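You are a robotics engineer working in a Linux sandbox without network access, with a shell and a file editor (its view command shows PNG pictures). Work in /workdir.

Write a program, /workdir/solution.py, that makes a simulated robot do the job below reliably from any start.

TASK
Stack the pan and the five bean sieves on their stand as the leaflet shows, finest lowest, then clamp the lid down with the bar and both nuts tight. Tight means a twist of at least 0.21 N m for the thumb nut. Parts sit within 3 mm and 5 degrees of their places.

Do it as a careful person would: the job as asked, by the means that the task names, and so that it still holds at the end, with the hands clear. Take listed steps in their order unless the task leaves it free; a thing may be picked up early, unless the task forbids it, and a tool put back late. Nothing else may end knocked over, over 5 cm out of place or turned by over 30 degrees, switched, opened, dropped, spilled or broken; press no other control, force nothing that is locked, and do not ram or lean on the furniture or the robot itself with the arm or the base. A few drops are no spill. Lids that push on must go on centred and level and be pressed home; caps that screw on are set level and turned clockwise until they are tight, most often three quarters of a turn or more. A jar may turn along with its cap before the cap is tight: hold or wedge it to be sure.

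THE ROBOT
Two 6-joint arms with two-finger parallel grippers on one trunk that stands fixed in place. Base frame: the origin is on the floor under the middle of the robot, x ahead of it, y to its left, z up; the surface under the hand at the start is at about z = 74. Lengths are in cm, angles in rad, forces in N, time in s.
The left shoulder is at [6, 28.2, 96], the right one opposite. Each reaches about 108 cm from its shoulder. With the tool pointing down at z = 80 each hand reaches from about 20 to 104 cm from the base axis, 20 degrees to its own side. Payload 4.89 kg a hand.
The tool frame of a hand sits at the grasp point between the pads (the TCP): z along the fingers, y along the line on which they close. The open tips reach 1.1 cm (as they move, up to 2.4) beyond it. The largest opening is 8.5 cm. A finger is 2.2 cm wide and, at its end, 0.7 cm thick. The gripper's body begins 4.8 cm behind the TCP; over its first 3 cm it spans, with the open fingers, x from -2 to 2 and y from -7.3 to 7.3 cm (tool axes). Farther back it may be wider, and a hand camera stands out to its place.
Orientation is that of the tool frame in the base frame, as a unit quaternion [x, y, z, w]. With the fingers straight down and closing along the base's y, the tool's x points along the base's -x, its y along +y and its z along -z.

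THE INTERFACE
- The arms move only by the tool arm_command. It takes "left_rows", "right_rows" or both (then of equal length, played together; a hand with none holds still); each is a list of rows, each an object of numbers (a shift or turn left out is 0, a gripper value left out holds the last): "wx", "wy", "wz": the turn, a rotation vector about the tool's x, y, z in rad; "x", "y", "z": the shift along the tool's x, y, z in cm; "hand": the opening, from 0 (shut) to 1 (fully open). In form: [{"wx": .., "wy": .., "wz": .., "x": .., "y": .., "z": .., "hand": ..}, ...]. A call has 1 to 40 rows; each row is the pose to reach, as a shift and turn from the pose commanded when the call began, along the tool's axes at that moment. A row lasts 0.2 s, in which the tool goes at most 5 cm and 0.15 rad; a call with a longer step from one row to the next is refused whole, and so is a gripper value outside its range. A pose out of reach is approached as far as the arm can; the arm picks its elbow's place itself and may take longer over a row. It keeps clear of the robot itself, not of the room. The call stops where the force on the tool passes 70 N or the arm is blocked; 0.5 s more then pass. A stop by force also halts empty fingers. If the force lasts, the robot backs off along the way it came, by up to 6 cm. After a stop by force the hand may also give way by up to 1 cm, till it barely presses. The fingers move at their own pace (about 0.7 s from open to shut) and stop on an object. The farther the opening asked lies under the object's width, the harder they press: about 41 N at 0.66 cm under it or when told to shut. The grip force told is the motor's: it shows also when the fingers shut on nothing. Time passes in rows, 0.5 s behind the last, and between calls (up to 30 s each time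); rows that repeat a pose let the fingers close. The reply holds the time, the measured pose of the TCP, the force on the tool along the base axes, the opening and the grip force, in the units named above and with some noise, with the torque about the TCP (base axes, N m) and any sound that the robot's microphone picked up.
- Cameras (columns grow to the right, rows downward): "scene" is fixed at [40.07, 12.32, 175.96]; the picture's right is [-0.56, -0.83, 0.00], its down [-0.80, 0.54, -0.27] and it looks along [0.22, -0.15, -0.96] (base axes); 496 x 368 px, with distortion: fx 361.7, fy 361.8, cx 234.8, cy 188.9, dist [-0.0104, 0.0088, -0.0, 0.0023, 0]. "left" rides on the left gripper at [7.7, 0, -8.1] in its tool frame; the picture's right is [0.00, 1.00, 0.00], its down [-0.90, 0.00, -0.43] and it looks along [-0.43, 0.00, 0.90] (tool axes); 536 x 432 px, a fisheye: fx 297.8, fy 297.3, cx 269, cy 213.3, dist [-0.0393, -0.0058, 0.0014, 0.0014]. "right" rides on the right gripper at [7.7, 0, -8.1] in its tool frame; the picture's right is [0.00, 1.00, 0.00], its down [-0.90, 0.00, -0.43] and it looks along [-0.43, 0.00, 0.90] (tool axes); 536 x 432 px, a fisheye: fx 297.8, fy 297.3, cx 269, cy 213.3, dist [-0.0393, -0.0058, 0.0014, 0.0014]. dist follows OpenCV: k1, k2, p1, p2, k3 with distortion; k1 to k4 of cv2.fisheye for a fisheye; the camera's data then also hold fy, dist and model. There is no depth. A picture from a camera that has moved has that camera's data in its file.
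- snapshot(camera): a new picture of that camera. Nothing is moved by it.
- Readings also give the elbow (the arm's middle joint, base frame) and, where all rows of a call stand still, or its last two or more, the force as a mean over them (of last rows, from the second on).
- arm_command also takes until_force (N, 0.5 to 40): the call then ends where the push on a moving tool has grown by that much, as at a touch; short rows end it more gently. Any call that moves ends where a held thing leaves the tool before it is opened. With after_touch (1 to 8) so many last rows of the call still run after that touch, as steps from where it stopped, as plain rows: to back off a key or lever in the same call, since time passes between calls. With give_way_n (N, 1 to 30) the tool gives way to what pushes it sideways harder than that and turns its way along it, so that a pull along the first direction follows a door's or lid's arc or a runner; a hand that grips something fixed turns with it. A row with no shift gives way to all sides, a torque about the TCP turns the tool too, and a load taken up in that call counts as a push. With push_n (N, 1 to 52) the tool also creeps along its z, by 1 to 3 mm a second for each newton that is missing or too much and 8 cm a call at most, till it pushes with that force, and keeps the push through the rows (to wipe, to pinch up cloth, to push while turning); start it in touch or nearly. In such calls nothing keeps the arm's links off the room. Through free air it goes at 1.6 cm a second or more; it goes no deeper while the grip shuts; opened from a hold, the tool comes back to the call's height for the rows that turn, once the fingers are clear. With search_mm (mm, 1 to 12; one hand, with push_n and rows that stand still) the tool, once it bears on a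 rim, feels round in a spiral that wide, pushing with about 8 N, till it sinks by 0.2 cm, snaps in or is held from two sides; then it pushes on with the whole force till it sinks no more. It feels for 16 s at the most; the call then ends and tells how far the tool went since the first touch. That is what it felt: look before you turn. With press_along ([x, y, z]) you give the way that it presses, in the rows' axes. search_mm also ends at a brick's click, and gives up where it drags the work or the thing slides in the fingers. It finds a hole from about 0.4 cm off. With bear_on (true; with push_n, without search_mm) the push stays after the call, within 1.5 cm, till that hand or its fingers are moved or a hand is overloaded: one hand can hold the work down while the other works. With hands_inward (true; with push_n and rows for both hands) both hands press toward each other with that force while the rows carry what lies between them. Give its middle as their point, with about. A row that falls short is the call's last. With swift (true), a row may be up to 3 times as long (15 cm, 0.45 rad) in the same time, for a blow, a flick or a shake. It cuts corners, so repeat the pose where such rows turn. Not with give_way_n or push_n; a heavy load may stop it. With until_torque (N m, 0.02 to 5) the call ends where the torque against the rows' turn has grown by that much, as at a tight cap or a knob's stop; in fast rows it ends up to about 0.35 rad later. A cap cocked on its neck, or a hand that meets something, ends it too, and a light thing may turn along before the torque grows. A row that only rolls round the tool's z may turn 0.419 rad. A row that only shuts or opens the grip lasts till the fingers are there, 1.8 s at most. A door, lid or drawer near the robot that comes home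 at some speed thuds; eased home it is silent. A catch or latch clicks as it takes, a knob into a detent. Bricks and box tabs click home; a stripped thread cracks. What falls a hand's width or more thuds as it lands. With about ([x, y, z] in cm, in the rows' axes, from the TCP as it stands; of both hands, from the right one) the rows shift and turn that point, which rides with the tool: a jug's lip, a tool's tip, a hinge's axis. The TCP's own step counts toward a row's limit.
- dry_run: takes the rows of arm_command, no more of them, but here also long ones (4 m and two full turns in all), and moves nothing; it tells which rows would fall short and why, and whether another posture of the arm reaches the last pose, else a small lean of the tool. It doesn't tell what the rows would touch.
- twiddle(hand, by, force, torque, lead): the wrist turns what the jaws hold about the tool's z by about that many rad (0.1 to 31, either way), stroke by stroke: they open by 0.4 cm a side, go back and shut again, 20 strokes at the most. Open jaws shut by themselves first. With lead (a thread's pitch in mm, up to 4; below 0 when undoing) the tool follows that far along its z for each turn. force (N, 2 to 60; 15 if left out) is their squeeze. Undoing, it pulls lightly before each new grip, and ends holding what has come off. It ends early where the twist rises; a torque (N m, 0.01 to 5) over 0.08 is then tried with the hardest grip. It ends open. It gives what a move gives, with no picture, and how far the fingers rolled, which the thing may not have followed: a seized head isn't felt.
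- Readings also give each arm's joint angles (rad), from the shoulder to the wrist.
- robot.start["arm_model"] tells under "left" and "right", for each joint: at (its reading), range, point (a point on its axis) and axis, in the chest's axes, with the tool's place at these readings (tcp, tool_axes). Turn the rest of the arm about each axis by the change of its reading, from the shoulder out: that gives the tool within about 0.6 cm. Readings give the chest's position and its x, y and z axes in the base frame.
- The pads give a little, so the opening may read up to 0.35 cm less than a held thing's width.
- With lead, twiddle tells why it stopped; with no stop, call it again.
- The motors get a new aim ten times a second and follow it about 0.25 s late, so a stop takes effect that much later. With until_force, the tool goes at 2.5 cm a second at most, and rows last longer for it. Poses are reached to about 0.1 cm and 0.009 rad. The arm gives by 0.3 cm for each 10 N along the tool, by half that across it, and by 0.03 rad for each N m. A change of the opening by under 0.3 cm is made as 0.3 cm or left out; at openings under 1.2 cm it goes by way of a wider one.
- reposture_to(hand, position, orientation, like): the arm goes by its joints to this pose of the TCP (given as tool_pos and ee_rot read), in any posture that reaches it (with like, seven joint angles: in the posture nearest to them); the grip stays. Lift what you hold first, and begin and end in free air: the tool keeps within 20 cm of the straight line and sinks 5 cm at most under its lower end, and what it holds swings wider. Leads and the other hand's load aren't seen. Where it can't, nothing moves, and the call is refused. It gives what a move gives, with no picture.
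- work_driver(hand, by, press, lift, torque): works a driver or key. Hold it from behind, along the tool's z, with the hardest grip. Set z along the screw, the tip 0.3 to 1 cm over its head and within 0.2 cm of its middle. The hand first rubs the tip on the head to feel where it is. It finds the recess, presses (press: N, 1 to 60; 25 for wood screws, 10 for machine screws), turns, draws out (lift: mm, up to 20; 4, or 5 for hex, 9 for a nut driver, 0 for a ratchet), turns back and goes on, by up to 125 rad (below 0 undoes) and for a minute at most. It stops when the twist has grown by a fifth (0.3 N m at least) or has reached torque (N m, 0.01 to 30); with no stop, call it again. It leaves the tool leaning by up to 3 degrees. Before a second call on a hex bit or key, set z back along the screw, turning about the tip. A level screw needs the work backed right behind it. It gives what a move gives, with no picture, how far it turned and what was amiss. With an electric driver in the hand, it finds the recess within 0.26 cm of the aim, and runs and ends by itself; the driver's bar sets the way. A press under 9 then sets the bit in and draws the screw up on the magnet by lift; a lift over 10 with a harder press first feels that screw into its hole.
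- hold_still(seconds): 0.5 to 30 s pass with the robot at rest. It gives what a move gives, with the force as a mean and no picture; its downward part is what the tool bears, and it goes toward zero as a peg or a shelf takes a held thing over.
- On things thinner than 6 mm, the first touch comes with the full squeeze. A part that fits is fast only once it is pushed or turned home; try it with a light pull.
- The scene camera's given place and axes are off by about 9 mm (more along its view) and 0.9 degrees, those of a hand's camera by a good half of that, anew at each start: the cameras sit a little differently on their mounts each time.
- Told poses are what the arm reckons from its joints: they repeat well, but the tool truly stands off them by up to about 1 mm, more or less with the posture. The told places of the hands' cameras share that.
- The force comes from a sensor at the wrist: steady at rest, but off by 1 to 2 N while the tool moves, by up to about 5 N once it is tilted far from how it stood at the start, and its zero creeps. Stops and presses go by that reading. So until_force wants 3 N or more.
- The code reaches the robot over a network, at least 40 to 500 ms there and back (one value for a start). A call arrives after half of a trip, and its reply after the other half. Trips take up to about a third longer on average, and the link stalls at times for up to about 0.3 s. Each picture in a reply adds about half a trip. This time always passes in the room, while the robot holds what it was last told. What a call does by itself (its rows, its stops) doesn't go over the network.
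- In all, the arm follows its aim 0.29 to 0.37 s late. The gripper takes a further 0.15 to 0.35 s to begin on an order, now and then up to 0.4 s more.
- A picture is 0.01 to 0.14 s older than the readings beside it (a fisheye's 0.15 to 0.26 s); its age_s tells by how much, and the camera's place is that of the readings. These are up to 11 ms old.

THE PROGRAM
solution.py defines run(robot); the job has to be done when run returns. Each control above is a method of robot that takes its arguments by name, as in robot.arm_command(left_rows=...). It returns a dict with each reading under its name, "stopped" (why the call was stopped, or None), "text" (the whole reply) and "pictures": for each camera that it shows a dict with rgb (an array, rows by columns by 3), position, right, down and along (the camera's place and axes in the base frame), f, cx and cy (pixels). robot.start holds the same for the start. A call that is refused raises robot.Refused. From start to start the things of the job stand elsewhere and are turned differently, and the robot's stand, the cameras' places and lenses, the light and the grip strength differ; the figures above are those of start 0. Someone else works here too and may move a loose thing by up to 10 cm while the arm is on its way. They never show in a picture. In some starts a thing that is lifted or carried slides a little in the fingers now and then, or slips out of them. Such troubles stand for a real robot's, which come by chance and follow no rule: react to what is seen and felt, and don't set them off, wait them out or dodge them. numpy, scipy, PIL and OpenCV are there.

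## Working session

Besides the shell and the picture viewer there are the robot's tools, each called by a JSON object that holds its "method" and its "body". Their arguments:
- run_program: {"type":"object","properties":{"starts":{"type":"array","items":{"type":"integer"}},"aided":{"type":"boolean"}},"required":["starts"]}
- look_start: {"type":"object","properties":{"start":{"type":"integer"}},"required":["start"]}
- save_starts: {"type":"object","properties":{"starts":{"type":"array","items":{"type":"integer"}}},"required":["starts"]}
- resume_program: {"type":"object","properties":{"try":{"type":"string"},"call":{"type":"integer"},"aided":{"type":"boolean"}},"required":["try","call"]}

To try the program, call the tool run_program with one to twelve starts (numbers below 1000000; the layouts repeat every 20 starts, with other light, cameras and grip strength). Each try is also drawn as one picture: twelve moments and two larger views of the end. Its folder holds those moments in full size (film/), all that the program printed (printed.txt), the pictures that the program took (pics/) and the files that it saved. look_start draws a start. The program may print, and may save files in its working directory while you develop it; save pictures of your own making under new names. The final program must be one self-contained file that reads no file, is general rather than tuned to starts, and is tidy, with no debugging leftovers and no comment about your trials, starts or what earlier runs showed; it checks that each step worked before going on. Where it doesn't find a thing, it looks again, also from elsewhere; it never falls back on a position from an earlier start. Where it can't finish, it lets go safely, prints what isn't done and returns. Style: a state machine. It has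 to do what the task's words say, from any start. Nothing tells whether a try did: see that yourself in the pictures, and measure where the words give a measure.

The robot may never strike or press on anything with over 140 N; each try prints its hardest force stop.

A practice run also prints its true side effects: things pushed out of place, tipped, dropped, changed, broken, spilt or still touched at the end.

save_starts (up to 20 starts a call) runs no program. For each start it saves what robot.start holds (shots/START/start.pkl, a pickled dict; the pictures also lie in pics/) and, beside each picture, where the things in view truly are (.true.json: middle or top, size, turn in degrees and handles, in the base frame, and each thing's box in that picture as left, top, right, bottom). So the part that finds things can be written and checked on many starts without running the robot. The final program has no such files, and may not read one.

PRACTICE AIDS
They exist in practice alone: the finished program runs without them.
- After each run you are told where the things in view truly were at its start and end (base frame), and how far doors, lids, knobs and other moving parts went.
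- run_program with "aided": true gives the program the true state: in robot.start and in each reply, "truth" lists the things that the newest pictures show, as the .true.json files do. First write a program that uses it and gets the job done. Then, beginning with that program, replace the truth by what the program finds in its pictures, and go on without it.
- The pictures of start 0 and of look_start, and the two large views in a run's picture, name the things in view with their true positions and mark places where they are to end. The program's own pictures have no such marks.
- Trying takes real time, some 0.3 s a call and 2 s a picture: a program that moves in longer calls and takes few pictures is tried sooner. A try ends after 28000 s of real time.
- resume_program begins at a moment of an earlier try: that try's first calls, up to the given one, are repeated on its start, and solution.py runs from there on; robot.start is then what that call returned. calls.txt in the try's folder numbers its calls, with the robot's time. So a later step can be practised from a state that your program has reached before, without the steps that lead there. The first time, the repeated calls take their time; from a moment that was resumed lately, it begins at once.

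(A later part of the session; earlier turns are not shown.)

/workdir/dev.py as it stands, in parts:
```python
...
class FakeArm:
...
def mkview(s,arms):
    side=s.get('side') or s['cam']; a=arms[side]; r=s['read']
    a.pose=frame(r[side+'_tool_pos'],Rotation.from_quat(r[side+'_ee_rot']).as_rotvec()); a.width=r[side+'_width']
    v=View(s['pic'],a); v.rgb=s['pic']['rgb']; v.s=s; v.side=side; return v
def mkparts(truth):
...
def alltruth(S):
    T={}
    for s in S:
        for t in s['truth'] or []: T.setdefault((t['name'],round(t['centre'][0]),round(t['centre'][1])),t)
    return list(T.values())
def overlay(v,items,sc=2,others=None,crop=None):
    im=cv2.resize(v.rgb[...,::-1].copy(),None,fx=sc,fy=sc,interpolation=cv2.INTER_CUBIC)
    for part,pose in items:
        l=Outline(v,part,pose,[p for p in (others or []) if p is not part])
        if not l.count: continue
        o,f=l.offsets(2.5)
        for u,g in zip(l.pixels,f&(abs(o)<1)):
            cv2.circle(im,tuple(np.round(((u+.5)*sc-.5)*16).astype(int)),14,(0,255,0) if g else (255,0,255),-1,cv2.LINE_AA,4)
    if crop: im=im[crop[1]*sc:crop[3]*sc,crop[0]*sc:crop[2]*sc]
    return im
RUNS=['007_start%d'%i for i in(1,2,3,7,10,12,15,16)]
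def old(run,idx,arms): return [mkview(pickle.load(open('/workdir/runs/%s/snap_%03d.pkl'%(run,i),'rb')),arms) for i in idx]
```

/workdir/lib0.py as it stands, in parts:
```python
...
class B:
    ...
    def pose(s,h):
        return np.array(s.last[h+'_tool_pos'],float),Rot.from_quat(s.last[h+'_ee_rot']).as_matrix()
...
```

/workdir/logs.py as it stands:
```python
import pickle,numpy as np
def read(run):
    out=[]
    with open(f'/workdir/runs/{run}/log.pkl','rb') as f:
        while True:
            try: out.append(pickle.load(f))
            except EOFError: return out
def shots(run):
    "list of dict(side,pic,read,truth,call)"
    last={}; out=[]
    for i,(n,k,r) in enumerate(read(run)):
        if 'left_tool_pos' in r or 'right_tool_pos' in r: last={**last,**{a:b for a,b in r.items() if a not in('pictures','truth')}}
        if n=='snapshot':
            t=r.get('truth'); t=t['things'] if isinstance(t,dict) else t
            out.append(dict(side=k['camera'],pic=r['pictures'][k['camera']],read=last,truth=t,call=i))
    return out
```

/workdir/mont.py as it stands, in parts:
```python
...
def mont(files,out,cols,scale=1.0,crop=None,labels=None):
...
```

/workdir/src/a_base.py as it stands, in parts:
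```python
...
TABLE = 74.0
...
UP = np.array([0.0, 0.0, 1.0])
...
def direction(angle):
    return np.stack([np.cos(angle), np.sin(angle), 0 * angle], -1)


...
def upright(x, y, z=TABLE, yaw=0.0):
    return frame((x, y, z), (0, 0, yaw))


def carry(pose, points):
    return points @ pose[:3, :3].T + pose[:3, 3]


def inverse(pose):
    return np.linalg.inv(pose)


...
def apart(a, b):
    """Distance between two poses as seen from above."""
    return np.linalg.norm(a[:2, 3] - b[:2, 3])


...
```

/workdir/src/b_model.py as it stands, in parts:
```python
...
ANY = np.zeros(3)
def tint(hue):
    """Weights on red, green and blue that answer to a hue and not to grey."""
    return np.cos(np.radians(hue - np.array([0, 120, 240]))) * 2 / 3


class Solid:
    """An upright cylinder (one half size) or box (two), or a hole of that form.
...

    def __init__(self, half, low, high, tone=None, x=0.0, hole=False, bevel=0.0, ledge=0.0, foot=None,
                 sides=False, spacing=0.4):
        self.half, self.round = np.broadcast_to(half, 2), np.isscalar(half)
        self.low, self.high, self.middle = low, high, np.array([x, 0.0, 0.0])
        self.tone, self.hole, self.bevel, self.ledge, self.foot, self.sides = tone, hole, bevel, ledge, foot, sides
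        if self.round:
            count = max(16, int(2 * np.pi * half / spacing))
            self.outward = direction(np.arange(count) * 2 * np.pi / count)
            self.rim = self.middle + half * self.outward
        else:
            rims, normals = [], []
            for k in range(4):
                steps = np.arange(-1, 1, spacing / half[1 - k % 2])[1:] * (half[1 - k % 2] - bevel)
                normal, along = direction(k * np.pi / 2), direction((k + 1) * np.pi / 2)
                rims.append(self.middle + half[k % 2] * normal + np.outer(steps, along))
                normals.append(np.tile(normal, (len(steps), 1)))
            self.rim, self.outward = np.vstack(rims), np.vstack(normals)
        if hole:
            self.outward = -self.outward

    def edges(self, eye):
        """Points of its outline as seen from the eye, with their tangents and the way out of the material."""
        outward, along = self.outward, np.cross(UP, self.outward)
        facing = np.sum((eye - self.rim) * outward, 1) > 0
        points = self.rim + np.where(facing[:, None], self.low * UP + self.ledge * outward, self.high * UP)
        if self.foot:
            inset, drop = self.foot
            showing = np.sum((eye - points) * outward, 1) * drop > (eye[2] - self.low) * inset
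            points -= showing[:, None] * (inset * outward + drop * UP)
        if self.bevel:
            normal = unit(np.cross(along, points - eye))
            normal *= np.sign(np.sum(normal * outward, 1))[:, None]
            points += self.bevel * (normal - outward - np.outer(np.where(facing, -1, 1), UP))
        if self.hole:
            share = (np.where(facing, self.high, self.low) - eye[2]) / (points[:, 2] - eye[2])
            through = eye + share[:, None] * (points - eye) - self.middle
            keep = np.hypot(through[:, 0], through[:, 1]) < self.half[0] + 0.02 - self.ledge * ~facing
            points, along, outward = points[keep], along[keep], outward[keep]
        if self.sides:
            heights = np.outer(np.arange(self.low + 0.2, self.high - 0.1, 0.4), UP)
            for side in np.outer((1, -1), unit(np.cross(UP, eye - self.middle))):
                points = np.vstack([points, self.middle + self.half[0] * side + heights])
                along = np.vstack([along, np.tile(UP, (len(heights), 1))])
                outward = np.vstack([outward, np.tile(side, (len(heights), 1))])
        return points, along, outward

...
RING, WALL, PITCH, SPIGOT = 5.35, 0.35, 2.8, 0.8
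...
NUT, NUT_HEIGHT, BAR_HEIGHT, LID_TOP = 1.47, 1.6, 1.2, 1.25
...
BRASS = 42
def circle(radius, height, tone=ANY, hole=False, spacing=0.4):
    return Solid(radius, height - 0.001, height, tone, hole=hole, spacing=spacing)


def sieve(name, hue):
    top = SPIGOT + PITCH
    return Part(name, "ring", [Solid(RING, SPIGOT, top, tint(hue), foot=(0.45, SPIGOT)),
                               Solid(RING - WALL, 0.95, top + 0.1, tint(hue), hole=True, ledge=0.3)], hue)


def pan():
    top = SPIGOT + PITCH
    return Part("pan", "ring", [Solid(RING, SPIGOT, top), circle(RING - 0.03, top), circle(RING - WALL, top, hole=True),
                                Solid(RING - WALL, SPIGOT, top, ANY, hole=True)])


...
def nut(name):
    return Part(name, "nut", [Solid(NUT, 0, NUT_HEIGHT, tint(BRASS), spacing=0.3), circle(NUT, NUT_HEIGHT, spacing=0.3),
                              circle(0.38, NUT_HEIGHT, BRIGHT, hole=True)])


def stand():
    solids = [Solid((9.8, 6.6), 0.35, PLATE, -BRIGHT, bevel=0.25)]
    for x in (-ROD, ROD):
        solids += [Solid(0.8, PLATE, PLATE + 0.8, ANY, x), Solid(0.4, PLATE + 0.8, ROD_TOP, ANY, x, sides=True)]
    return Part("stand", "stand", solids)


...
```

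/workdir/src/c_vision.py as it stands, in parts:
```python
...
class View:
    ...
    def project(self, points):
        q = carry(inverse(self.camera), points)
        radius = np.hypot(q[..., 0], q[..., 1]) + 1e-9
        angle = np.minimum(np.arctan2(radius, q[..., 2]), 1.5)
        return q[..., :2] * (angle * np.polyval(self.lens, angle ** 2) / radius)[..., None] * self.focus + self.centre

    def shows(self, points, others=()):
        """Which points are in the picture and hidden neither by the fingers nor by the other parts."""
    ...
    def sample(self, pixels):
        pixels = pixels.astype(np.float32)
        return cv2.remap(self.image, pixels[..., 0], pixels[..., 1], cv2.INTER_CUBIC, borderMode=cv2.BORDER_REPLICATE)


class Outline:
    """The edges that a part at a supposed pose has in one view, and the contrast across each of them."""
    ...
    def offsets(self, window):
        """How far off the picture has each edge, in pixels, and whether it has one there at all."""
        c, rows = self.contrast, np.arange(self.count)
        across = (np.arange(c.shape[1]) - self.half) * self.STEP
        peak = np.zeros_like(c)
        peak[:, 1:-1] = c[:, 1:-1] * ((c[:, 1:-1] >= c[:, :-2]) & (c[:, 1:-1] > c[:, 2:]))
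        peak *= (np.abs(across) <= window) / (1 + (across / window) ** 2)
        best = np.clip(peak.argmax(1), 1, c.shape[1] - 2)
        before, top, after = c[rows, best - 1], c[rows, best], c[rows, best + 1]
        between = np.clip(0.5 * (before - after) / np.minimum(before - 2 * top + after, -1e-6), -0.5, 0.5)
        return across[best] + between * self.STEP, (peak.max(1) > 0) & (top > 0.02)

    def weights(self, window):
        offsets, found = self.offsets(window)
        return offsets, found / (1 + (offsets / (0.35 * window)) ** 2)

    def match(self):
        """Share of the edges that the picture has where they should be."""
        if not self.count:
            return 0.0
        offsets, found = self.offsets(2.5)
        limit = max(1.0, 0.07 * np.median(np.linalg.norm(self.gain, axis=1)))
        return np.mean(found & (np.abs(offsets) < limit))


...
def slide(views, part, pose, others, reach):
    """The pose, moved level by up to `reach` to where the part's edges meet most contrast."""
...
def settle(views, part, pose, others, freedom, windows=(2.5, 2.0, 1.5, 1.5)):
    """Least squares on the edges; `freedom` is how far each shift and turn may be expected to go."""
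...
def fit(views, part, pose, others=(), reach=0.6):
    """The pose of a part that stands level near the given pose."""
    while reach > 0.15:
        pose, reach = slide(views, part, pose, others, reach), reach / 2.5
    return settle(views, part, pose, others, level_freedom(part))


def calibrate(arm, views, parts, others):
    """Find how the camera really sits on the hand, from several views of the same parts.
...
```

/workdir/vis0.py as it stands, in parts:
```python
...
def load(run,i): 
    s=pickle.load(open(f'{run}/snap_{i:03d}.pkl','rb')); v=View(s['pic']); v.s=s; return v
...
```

```bash
cd /workdir && python3 - <<'E'
s=open('src/b_model.py').read()
s=s.replace("hole=False, bevel=0.0, ledge=0.0, foot=None,\n                 sides=False, spacing=0.4):","hole=False, bevel=0.0, ledge=0.0, sides=False, spacing=0.4):")
s=s.replace("self.tone, self.hole, self.bevel, self.ledge, self.foot, self.sides = tone, hole, bevel, ledge, foot, sides","self.tone, self.hole, self.bevel, self.ledge, self.sides = tone, hole, bevel, ledge, sides")
a=s.index("        if self.foot:"); b=s.index("        if self.bevel:")
s=s[:a]+s[b:]
s=s.replace(", foot=(0.45, SPIGOT)","").replace("Solid((9.8, 6.6), 0.35,","Solid((9.8, 6.6), 0.4,").replace("circle(0.38, NUT_HEIGHT","circle(0.37, NUT_HEIGHT")
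open('src/b_model.py','w').write(s)
s=open('src/c_vision.py').read()
s=s.replace("""        return across[best] + between * self.STEP, (peak.max(1) > 0) & (top > 0.02)

    def weights(self, window):
        offsets, found = self.offsets(window)
        return offsets, found / (1 + (offsets / (0.35 * window)) ** 2)
""","""        return across[best] + between * self.STEP, top * (peak.max(1) > 0)

    def weights(self, window):
        offsets, strength = self.offsets(window)
        return offsets, strength ** 2 / (strength ** 2 + 0.07 ** 2) / (1 + (offsets / (0.35 * window)) ** 2)
""").replace("and whether it has one there at all","and how strong it is there")
s=s.replace("""        offsets, found = self.offsets(2.5)
""","""        offsets, strength = self.offsets(2.5)
""").replace("np.mean(found & (np.abs(offsets) < limit))","np.mean((strength > 0.03) & (np.abs(offsets) < limit))")
open('src/c_vision.py','w').write(s)
s=open('dev.py').read()
s=s.replace("f&(abs(o)<1)","(f>.03)&(abs(o)<1)")
open('dev.py','w').write(s)
E
cat > t3.py <<'E'
from dev import *
arms={s:FakeArm(s) for s in('left','right')}
V=old('005_start0',range(66),arms)
print([(i,v.side[0],v.s['tag']) for i,v in enumerate(V)])
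def use(v,names): return [p for p in mkparts(v.s['truth']) if p.name in names]
W=old('004_start0',range(13),arms)+[V[2],V[12],V[44]]
parts=mkparts(alltruth([v.s for v in W[:13]])+[t for t in V[2].s['truth'] if t['name'] in('sieve stand','red sieve')])
parts=list({p.name:p for p in parts}.values()); oth=lambda p:[q for q in parts if q is not p]
calibrate(arms['right'],W[:13]+[V[2],V[0]],[p for p in parts if p.name in('green','bar','stand','orange')],oth); print(arms['right'].mount)
parts=mkparts(alltruth([V[5].s])); parts+=[p for p in mkparts(V[7].s['truth']) if p.name in('stand','bar')]; parts=list({p.name:p for p in parts}.values())
calibrate(arms['left'],[V[i] for i in(5,6,7,8,9,15,20)],[p for p in parts if p.name in('red','yellow','bar','stand','orange')],oth); print(arms['left'].mount)
ims=[]
for i in (1,2,3,6,7,11,12,13,16,17,21,26,31,33,38,39,41,45,47):
    v=V[i]; name=v.s['tag'].split()[1]
    p=min(use(v,[name]),key=lambda p:np.linalg.norm(p.pose[:3,3]-v.hand[:3,3]))
    q=slide([v],p,p.pose,[],0.3); q1=settle([v],p,q,[],[.3,.3,.03,.005,.005,0 if p.round else .02]); q2=settle([v],p,q1,[],[.3,.3,.3,.05,.05,0 if p.round else .02])
    f=lambda q:'%s tilt %s m %.2f'%((inverse(v.hand)@q)[:3,3].round(2),np.degrees((inverse(v.hand)@q)[:2,2]).round(1),Outline(v,p,q).match())
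    print(i,v.s['tag'],'true',(inverse(v.hand)@p.true)[:3,3].round(2),'| z fixed',f(q1),'| free',f(q2))
    if i in(2,12,33,41,47,17): ims.append(overlay(v,[(p,q1)],2,crop=(130,20,536,420) if i==41 else (130,120,536,420)))
mont(ims,'v/a.png',3,scale=0.78)
E
python3 t3.py
```

```text
[(0, 'r', 'pre pan'), (1, 'r', 'lift pan'), (2, 'r', 'over pan'), (3, 'r', 'near pan'), (4, 'r', 'after pan'), (5, 'l', 'pre blue'), (6, 'l', 'lift blue'), (7, 'l', 'over blue'), (8, 'l', 'near blue'), (9, 'l', 'after blue'), (10, 'r', 'pre green'), (11, 'r', 'lift green'), (12, 'r', 'over green'), (13, 'r', 'near green'), (14, 'r', 'after green'), (15, 'l', 'pre yellow'), (16, 'l', 'lift yellow'), (17, 'l', 'over yellow'), (18, 'l', 'near yellow'), (19, 'l', 'after yellow'), (20, 'l', 'pre orange'), (21, 'l', 'lift orange'), (22, 'l', 'over orange'), (23, 'l', 'near orange'), (24, 'l', 'after orange'), (25, 'l', 'pre red'), (26, 'l', 'lift red'), (27, 'l', 'over red'), (28, 'l', 'near red'), (29, 'l', 'after red'), (30, 'r', 'pre lid'), (31, 'r', 'lift lid'), (32, 'r', 'over lid'), (33, 'r', 'near lid'), (34, 'r', 'down lid'), (35, 'r', 'after lid'), (36, 'r', 'pre bar'), (37, 'r', 'grip bar'), (38, 'r', 'lift bar'), (39, 'r', 'beside bar'), (40, 'r', 'over bar'), (41, 'r', 'near bar'), (42, 'r', 'down bar'), (43, 'r', 'after bar'), (44, 'r', 'pre nut'), (45, 'r', 'lift nut'), (46, 'r', 'beside nut'), (47, 'r', 'over nut'), (48, 'r', 'near nut'), (49, 'r', 'down nut'), (50, 'r', 'tw nut'), (51, 'r', 'tw nut'), (52, 'r', 'tw nut'), (53, 'r', 'tw nut'), (54, 'r', 'after nut'), (55, 'r', 'pre nut'), (56, 'r', 'lift nut'), (57, 'r', 'beside nut'), (58, 'r', 'over nut'), (59, 'r', 'near nut'), (60, 'r', 'down nut'), (61, 'r', 'tw nut'), (62, 'r', 'tw nut'), (63, 'r', 'tw nut'), (64, 'r', 'tw nut'),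 (65, 'r', 'after nut')]
[ 0.09  -0.18   0.648  0.013 -0.008  0.002]
[ 0.028 -0.166  0.649 -0.005 -0.006 -0.002]
1 lift pan true [-0.01  5.1   4.1 ] | z fixed [-0.11  5.2   4.09] tilt [-0.  -0.2] m 0.75 | free [-0.08  5.15  4.  ] tilt [-0.1 -0. ] m 0.79
2 over pan true [-0.01  5.11  4.08] | z fixed [-0.11  5.24  4.07] tilt [ 0.3 -0.1] m 0.78 | free [-0.07  5.19  4.02] tilt [-0.2  0.1] m 0.87
3 near pan true [-0.05  5.04  4.13] | z fixed [-0.09  5.17  4.12] tilt [-0.   0.2] m 0.82 | free [-0.05  5.09  4.01] tilt [-0.1  0.4] m 0.87
6 lift blue true [0.03 5.11 4.01] | z fixed [-0.22  4.83  4.01] tilt [0.2 0. ] m 0.94 | free [-0.25  4.84  3.98] tilt [ 0.6 -0.2] m 0.97
7 over blue true [0.   5.1  4.03] | z fixed [-0.23  4.81  4.03] tilt [ 0.  -0.2] m 0.85 | free [-0.28  4.82  3.99] tilt [ 0.7 -0.4] m 0.97
11 lift green true [0.01 5.04 4.  ] | z fixed [-0.02  5.14  4.  ] tilt [ 0.1 -0.1] m 0.73 | free [-0.05  5.16  3.99] tilt [ 0.5 -0.4] m 0.75
12 over green true [-0.    5.12  4.06] | z fixed [-0.03  5.2   4.06] tilt [-0.  -0.2] m 0.88 | free [-0.07  5.17  3.97] tilt [ 0.7 -0.3] m 0.96
13 near green true [-0.04  5.05  4.05] | z fixed [-0.04  5.16  4.05] tilt [-0.1 -0.1] m 0.79 | free [-0.08  5.16  3.97] tilt [ 0.7 -0.4] m 0.93
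16 lift yellow true [0.02 5.11 3.96] | z fixed [-0.25  4.79  3.96] tilt [ 0.1 -0.2] m 0.99 | free [-0.28  4.8   3.95] tilt [ 0.6 -0.3] m 0.99
17 over yellow true [0.03 5.1  3.95] | z fixed [-0.28  4.79  3.95] tilt [ 0.1 -0.1] m 0.96 | free [-0.31  4.8   3.93] tilt [ 0.4 -0.5] m 0.95
21 lift orange true [-0.01 -5.16  3.99] | z fixed [-0.44 -5.39  4.  ] tilt [0.1 0. ] m 0.96 | free [-0.46 -5.42  4.02] tilt [0.2 0.2] m 0.97
26 lift red true [0.05 5.1  4.03] | z fixed [-0.27  4.82  4.03] tilt [ 0.1 -0.2] m 0.99 | free [-0.29  4.83  4.01] tilt [ 0.4 -0.3] m 0.99
31 lift lid true [0.01 0.02 4.13] | z fixed [ 0.02 -0.02  4.11] tilt [ 0.1 -0.1] m 0.88 | free [ 0.03 -0.03  4.03] tilt [0.1 0.2] m 0.95
33 near lid true [0.   0.01 4.15] | z fixed [-0.02 -0.03  4.14] tilt [ 0.1 -0.2] m 0.72 | free [ 0.   -0.03  4.06] tilt [-0.   0.1] m 0.77
38 lift bar true [-0.06 -0.09  2.5 ] | z fixed [-0.1  -0.    2.49] tilt [0.1 0.1] m 0.99 | free [-0.09  0.    2.49] tilt [ 0.2 -0.2] m 0.99
39 beside bar true [-0.04 -0.07  2.56] | z fixed [-0.07  0.    2.53] tilt [ 0. -0.] m 0.97 | free [-0.09  0.01  2.46] tilt [-0.  -0.4] m 0.98
41 near bar true [-0.09 -0.    2.53] | z fixed [-0.08 -0.02  2.51] tilt [ 0.2 -0. ] m 0.94 | free [-0.08 -0.01  2.48] tilt [ 0.1 -0.3] m 0.96
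45 lift nut true [ 0.01 -0.    2.89] | z fixed [-0.07 -0.06  2.89] tilt [-0.1 -0.1] m 0.73 | free [-0.03 -0.05  2.84] tilt [ 0.8 -0.3] m 0.73
47 over nut true [ 0.05 -0.01  2.92] | z fixed [-0.13 -0.05  2.92] tilt [ 0.2 -0.2] m 0.76 | free [-0.06 -0.05  2.84] tilt [ 1.1 -0.3] m 0.75
```

View /workdir/v/a.png

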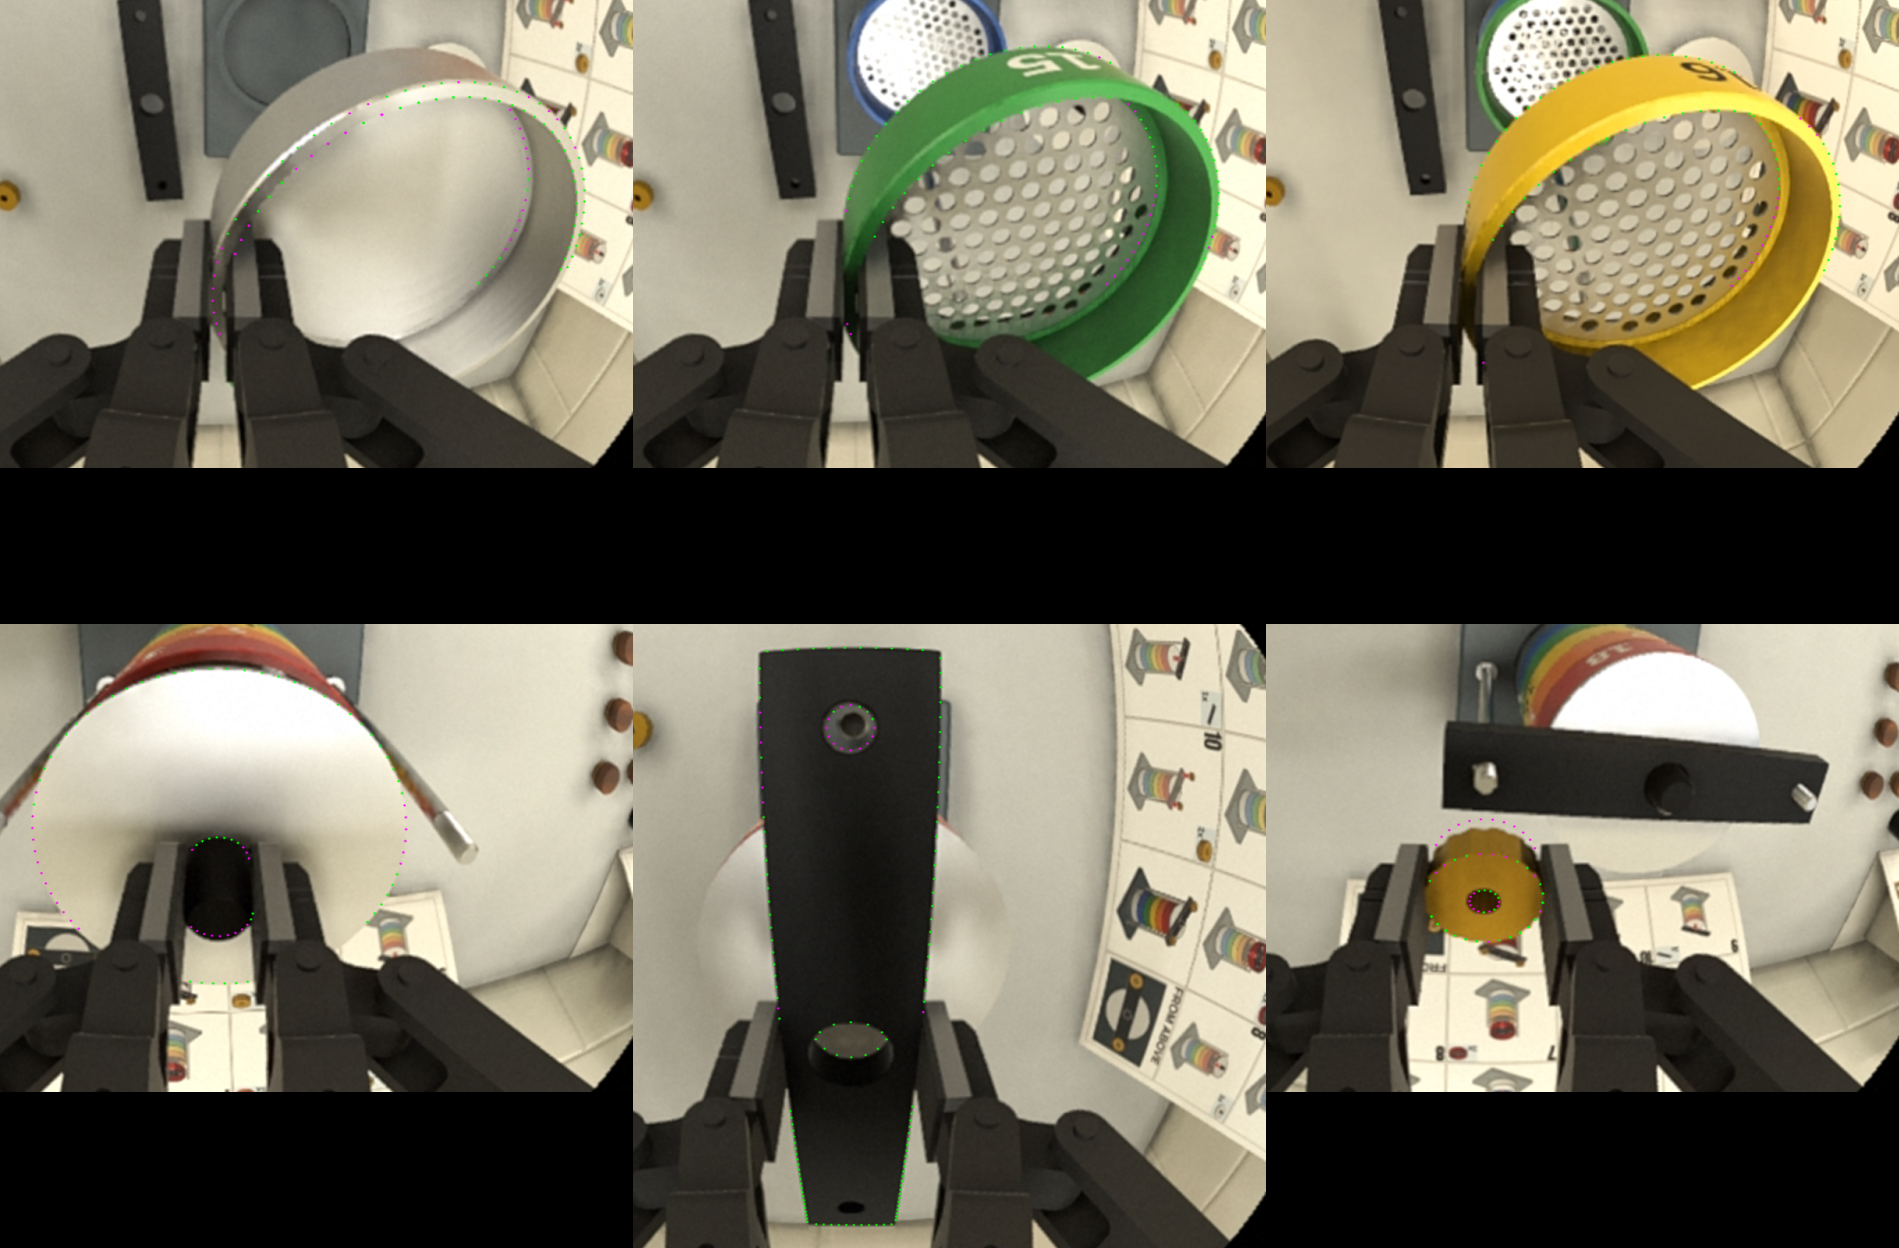

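```bash
cd /workdir && python3 - <<'E'
s=open('src/b_model.py').read()
s=s.replace("Solid(RING - WALL, 0.95, top + 0.1, tint(hue), hole=True, ledge=0.3)","Solid(RING - WALL, 1.0, top + 0.03, tint(hue), hole=True, ledge=0.3)")
s=s.replace("""[Solid(RING, SPIGOT, top), circle(RING - 0.03, top), circle(RING - WALL, top, hole=True),
                                Solid(RING - WALL, SPIGOT, top, ANY, hole=True)])""","""[Solid(RING, SPIGOT, top, ANY), circle(RING - 0.04, top),
                                Solid(RING - WALL, 1.0, top, ANY, hole=True), circle(RING - WALL, top, hole=True)])""")
s=s.replace("Solid(NUT, 0, NUT_HEIGHT, tint","Solid(NUT, 0.4, NUT_HEIGHT, tint")
open('src/b_model.py','w').write(s)
E
cat > t4.py <<'E'
from dev import *
import collections
st=collections.defaultdict(list)
for i in range(20):
    s=pickle.load(open(f'shots/{i}/start.pkl','rb'))
    import json
    for side in('left','right'):
        arms={side:FakeArm(side)}; v=mkview(dict(side=side,pic=s['pictures'][side],read=s),arms)
        tr=json.load(open(f'shots/{i}/pics/000_{side}.true.json'))['things']
        parts=mkparts(tr)
        for t in tr:
            if 'cork' in t['name']:
                P=np.array([[*t['centre'][:2],75.8]])
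                if v.shows(P,parts)[0]: st['cork'].append(v.sample(v.project(P)[None])[0,0])
        for p in parts:
            oth=[q for q in parts if q is not p]; q=fit([v],p,p.pose,oth,1.2); l=Outline(v,p,q,oth)
            if l.share<.7: continue
            a=direction(np.arange(12)*np.pi/6)
            loc={'ring':a*5.17+3.6*UP,'lid':np.array([[0,0,3.]]*3),'nut':a*.9+1.6*UP,'bar':np.array([[x,0,1.2] for x in(-5,-3,3,5)]),'stand':a*3+2*UP}[p.kind]
            c=v.sample(v.project(carry(q,loc))[None])[0]; st[p.name].append(np.median(c,0))
            if p.kind=='lid': st['liddisc'].append(np.median(v.sample(v.project(carry(q,a*3.5+1.2*UP))[None])[0],0))
            if p.name=='pan': st['panfloor'].append(np.median(v.sample(v.project(carry(q,a*2+1*UP))[None])[0],0))
            if p.hue is not None: st[p.name+' in'].append(np.median(l.colours[:,l.half+1-3],0))
for k,c in sorted(st.items()):
    c=np.array(c,np.float32); h=cv2.cvtColor(c[None],cv2.COLOR_RGB2HSV)[0]; h[:,0]=(h[:,0]+60)%360-60
    f=lambda x:'%6.2f %6.2f %6.2f'%tuple(np.percentile(x,[0,50,100]))
    print('%-10s n%3d hue %s | sat %s | val %s'%(k,len(c),f(h[:,0]),f(h[:,1]),f(h[:,2])))
E
python3 t4.py
```

```text
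bar        n 28 hue 178.82 234.87 285.59 | sat   0.03   0.06   0.09 | val   0.18   0.25   0.28
blue       n 27 hue 219.10 222.27 227.47 | sat   0.36   0.47   0.58 | val   0.75   0.96   1.15
blue in    n 27 hue 216.41 221.91 228.70 | sat   0.22   0.47   0.62 | val   0.55   0.80   1.00
cork       n105 hue  12.37  18.32  23.90 | sat   0.23   0.35   0.54 | val   0.31   0.56   0.79
green      n 17 hue 117.69 124.00 128.85 | sat   0.27   0.35   0.43 | val   0.64   0.78   0.90
green in   n 17 hue 119.74 123.80 128.05 | sat   0.30   0.37   0.44 | val   0.54   0.68   0.76
lid        n 25 hue -58.05  23.16 255.18 | sat   0.01   0.06   0.18 | val   0.13   0.17   0.67
liddisc    n 25 hue -30.86  42.55 233.12 | sat   0.00   0.04   0.08 | val   0.88   1.01   1.31
nut        n 50 hue  39.69  42.45 216.61 | sat   0.05   0.74   0.81 | val   0.72   1.05   1.63
orange     n 17 hue  17.17  23.13  27.10 | sat   0.43   0.56   0.61 | val   1.02   1.18   1.40
orange in  n 17 hue  19.47  22.26  29.39 | sat   0.53   0.64   0.73 | val   0.79   0.90   1.26
pan        n 24 hue -37.93  41.00 233.57 | sat   0.01   0.02   0.15 | val   0.83   1.01   1.80
panfloor   n 24 hue  10.25  51.07 273.90 | sat   0.00   0.02   0.18 | val   0.81   1.05   1.88
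red        n 22 hue  -0.72   0.92   2.58 | sat   0.37   0.52   0.58 | val   0.95   1.01   1.15
red in     n 22 hue  -2.01   1.82   5.33 | sat   0.41   0.56   0.66 | val   0.60   0.89   1.06
stand      n 34 hue 204.59 210.07 214.99 | sat   0.15   0.17   0.19 | val   0.51   0.61   0.69
yellow     n 28 hue  44.44  47.73  53.72 | sat   0.35   0.53   0.61 | val   0.98   1.18   1.40
yellow in  n 28 hue  42.91  46.35  53.98 | sat   0.51   0.63   0.74 | val   0.74   0.96   1.23
```

```bash
cd /workdir && sed -i 's/^SIEVES = .*/SIEVES = {"blue": 222, "green": 124, "yellow": 47, "orange": 23, "red": 1}      # finest first; hue/' src/b_model.py && cat >> src/c_vision.py <<'E'
def ramp(value, none, full):
    return np.clip((value - none) / (full - none), 0, 1)


def blurred(image, size):
    return cv2.GaussianBlur(image, (0, 0), size)


class Plan:
    """A view redrawn as a map of the level at some height, for finding parts by colour and form."""

    CELL, MARGIN = 0.3, 12.0

    def __init__(self, view, height, area, others=()):
        xs, ys = (np.arange(low - self.MARGIN, high + self.MARGIN, self.CELL) for low, high in area)
        self.points = np.stack([*np.meshgrid(xs, ys), np.full((len(ys), len(xs)), height)], -1)
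        coarse = self.points[1::3, 1::3]
        shown = view.shows(coarse.reshape(-1, 3), others).reshape(coarse.shape[:2]).astype(np.float32)
        self.shown = (cv2.resize(shown, (len(xs), len(ys))) > 0.9).astype(np.float32)
        self.image = np.maximum(view.sample(view.project(self.points)), 1e-3)
        self.hue, self.vivid, self.light = cv2.split(cv2.cvtColor(self.image, cv2.COLOR_RGB2HSV))
        reach = np.arange(-40, 41) * self.CELL
        self.x, self.y = np.meshgrid(reach, reach)

    def coloured(self, hue, vivid=0.3, spread=11):
        off = np.abs((self.hue - hue + 180) % 360 - 180)
        return ramp(off, spread + 3, spread - 3) * ramp(self.vivid, 0.65 * vivid, vivid)

    def plain(self):
        return ramp(self.vivid, 0.25, 0.15) * ramp(self.light, 0.45, 0.6)

    def black(self):
        return ramp(self.light, 0.45, 0.33) * ramp(self.vivid, 0.4, 0.3)

    def mean(self, values, zone, least=0.5):
        """The mean over a zone laid round each cell, zero where too little of the zone is seen."""
        rows, columns = (np.flatnonzero(zone.any(axis)) for axis in (1, 0))
        zone = zone[rows[0]:rows[-1] + 1, columns[0]:columns[-1] + 1].astype(np.float32) / zone.sum()
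        total, seen = (cv2.filter2D(a, -1, zone, borderType=cv2.BORDER_CONSTANT)
                       for a in (np.float32(values) * self.shown, self.shown))
        return total / np.maximum(seen, least)

    def band(self, inner, outer):
        radius = np.hypot(self.x, self.y)
        return (radius >= inner) & (radius <= outer)

    def oblong(self, half, yaw):
        c, s = np.cos(yaw), np.sin(yaw)
        return (np.abs(c * self.x + s * self.y) <= half[0]) & (np.abs(c * self.y - s * self.x) <= half[1])

    def roundness(self, radii):
        """How much of a circle's edge runs round each cell."""
        smooth = blurred(np.log(self.light), 0.7)
        down, right = (g * cv2.erode(self.shown, np.ones((5, 5))) for g in np.gradient(smooth))
        total = np.zeros_like(smooth)
        for c, s, _ in direction(np.arange(16) * np.pi / 16):
            across, along = np.abs(right * c + down * s), np.abs(down * c - right * s)
            edge = np.float32(np.maximum(across - 2 * along, 0) / (across + 0.02))
            for side in (-1, 1):
                total += np.max([np.roll(edge, np.rint(side * r * np.array([s, c]) / self.CELL).astype(int), (0, 1))
                                 for r in radii], axis=0)
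        return total / 32

    def likeness(self, part):
        """For each cell, how like the part it looks there, and at which yaw."""
        if not part.round:
            half = part.solids[0].half
            body = self.black() if part.kind == "bar" else self.coloured(210, 0.1, 25) * ramp(self.vivid, 0.35, 0.25)
            yaws = np.arange(0, np.pi, 0.1 if part.kind == "bar" else 0.16)
            scores = np.array([self.mean(body, self.oblong(half, yaw), 0.7) -
                               self.mean(body, self.oblong(half + 2, yaw) & ~self.oblong(half + 0.6, yaw))
                               for yaw in yaws])
            return scores.max(0), yaws[scores.argmax(0)]
        if part.kind == "nut":
            shine = ramp(self.light / np.maximum(blurred(self.light, 8), 1e-3), 1.12, 1.3)
            body = np.maximum(self.coloured(BRASS, 0.35), shine)
            score = self.mean(body, self.band(0.5, 1.4), 0.8) - 1.5 * self.mean(body, self.band(2.3, 3.0))
        elif part.kind == "lid":
            score = self.mean(self.black(), self.band(0, 0.7), 0.8) * self.mean(self.plain(), self.band(2.2, 4.2)) ** 3
        elif part.hue is None:
            floor = self.mean(self.plain(), self.band(0, 5.0)) ** 4 * (1 - self.mean(self.black(), self.band(0, 3)) * 15)
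            score = 1.5 * self.roundness((RING - WALL, RING)) * floor
        else:
            body = self.coloured(part.hue, 0.27, 11 if part.hue < 90 else 18)
            score = (1.3 * self.mean(body, self.band(4.6, 5.6)) - self.mean(body, self.band(0, 2.5))
                     - self.mean(body, self.band(7.5, 8.5)))
        return score, 0 * score

    def candidates(self, part, count=3, least=0.3):
        score, yaws = self.likeness(part)
        edge = int(self.MARGIN / self.CELL)
        score = score[edge:-edge, edge:-edge].copy()
        points, yaws = self.points[edge:-edge, edge:-edge], yaws[edge:-edge, edge:-edge]
        found = []
        while len(found) < count and score.max() > least:
            best = np.unravel_index(score.argmax(), score.shape)
            found.append((score[best], upright(*points[best][:2], TABLE, yaws[best])))
            score[np.linalg.norm(points - points[best], axis=-1) < max(part.solids[0].half)] = 0
        return found


def sightings(view, part, area, others=()):
    """Where a part like this stands on the table within the area: (certainty, pose), the best first."""
    height = TABLE + {"ring": 2.4 if part.hue is not None else 3.6, "lid": 2.3}.get(part.kind, 1.2)
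    found = []
    for likeness, pose in Plan(view, height, area, others).candidates(part):
        pose = fit([view], part, pose, others, 0.6 if part.kind == "nut" else 1.2)
        line = Outline(view, part, pose, others)
        if line.share > 0.45 and line.match() > 0.5:
            found.append((min(likeness, 0.8) * line.match() * line.share ** 0.5, pose))
    return sorted(found, key=lambda sighting: -sighting[0])


E
cat > t5.py <<'E'
from dev import *
import collections,sys
good=collections.defaultdict(list); bad=collections.defaultdict(list); miss=collections.Counter(); tm=collections.defaultdict(list)
for run in RUNS[int(sys.argv[1])::2]:
    S=shots(run); arms={s:FakeArm(s) for s in('left','right')}; V=[mkview(s,arms) for s in S]
    parts=mkparts(alltruth(S))
    for i,v in enumerate(V):
        if i==4: continue
        for p in {p.name:p for p in parts}.values():
            t=time.time(); f=sightings(v,p,((28,98),(-62,38))); tm[p.name].append(time.time()-t)
            same=[q for q in parts if q.name==p.name]
            for c,pose in f:
                d=min(apart(pose,q.true) for q in same)
                if d<2: good[p.name].append(c)
                else: bad[p.name].append((round(float(c),2),run[4:],i,pose[:2,3].round().tolist()))
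            for q in same:
                if Outline(v,q,q.true).share>.85 and not any(apart(pose,q.true)<2 for c,pose in f): miss[p.name]+=1; print('miss',run,i,p.name,'dist %.0f'%apart(q.true,v.camera),end='; ')
print()
for n in good: print(n,len(good[n]),np.percentile(good[n],[0,5,25,50,100]),'miss',miss[n],'t %.2f'%np.mean(tm[n]),'bad',len(bad[n]),sorted(bad[n])[::-1][:4])
E
export OMP_NUM_THREADS=1 OPENBLAS_NUM_THREADS=1; (python3 t5.py 0 > o0.txt & python3 t5.py 1 > o1.txt; wait); cat o0.txt o1.txt
```

```text
miss 007_start10 11 pan dist 31; miss 007_start10 12 lid dist 23; 
stand 48 [0.441 0.457 0.532 0.586 0.742] miss 0 t 0.55 bad 0 []
blue 36 [0.325 0.422 0.481 0.536 0.757] miss 0 t 0.08 bad 0 []
green 22 [0.437 0.442 0.624 0.693 0.784] miss 0 t 0.07 bad 0 []
yellow 30 [0.357 0.453 0.514 0.671 0.789] miss 0 t 0.07 bad 0 []
orange 40 [0.511 0.526 0.604 0.735 0.795] miss 0 t 0.09 bad 0 []
red 41 [0.421 0.465 0.717 0.753 0.8  ] miss 0 t 0.08 bad 0 []
lid 41 [0.303 0.478 0.667 0.771 0.8  ] miss 1 t 0.09 bad 2 [(0.32, 'start1', 2, [97.0, -35.0]), (0.25, 'start10', 0, [92.0, -39.0])]
bar 46 [0.573 0.671 0.739 0.779 0.8  ] miss 0 t 0.82 bad 21 [(0.28, 'start1', 2, [57.0, -2.0]), (0.28, 'start1', 0, [57.0, -2.0]), (0.27, 'start10', 10, [67.0, -27.0]), (0.25, 'start15', 8, [54.0, -16.0])]
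nut 75 [0.398 0.499 0.647 0.684 0.8  ] miss 0 t 0.07 bad 1 [(0.37, 'start1', 0, [75.0, 19.0])]
pan 21 [0.279 0.284 0.424 0.465 0.536] miss 1 t 0.13 bad 29 [(0.48, 'start3', 10, [64.0, -7.0]), (0.45, 'start15', 12, [75.0, -3.0]), (0.43, 'start1', 12, [68.0, -10.0]), (0.42, 'start3', 12, [65.0, -7.0])]
miss 007_start7 0 yellow dist 38; miss 007_start7 2 yellow dist 27; miss 007_start7 5 pan dist 37; miss 007_start7 5 red dist 26; miss 007_start7 6 orange dist 26; miss 007_start7 7 stand dist 13; miss 007_start7 7 blue dist 23; miss 007_start7 7 green dist 41; miss 007_start7 7 yellow dist 37; miss 007_start7 8 orange dist 29; miss 007_start7 8 red dist 22; 
stand 43 [0.432 0.467 0.556 0.597 0.743] miss 1 t 0.54 bad 0 []
pan 22 [0.271 0.29  0.404 0.461 0.624] miss 1 t 0.13 bad 33 [(0.44, 'start12', 5, [70.0, -28.0]), (0.42, 'start7', 5, [69.0, -44.0]), (0.42, 'start2', 8, [62.0, -4.0]), (0.42, 'start16', 8, [67.0, -16.0])]
blue 30 [0.345 0.432 0.517 0.605 0.779] miss 1 t 0.07 bad 0 []
green 23 [0.316 0.438 0.521 0.595 0.779] miss 1 t 0.07 bad 0 []
orange 34 [0.427 0.522 0.662 0.755 0.795] miss 2 t 0.08 bad 0 []
red 34 [0.496 0.544 0.696 0.753 0.79 ] miss 2 t 0.07 bad 0 []
lid 40 [0.349 0.526 0.609 0.71  0.8  ] miss 0 t 0.08 bad 1 [(0.32, 'start2', 2, [92.0, -31.0])]
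bar 37 [0.526 0.627 0.744 0.791 0.8  ] miss 0 t 0.81 bad 19 [(0.36, 'start2', 0, [38.0, -28.0]), (0.33, 'start7', 0, [47.0, -31.0]), (0.26, 'start16', 1, [86.0, 38.0]), (0.25, 'start2', 7, [38.0, -27.0])]
nut 70 [0.326 0.462 0.621 0.642 0.8  ] miss 0 t 0.07 bad 1 [(0.26, 'start2', 2, [89.0, -30.0])]
yellow 22 [0.305 0.326 0.51  0.619 0.8  ] miss 3 t 0.07 bad 0 []
```

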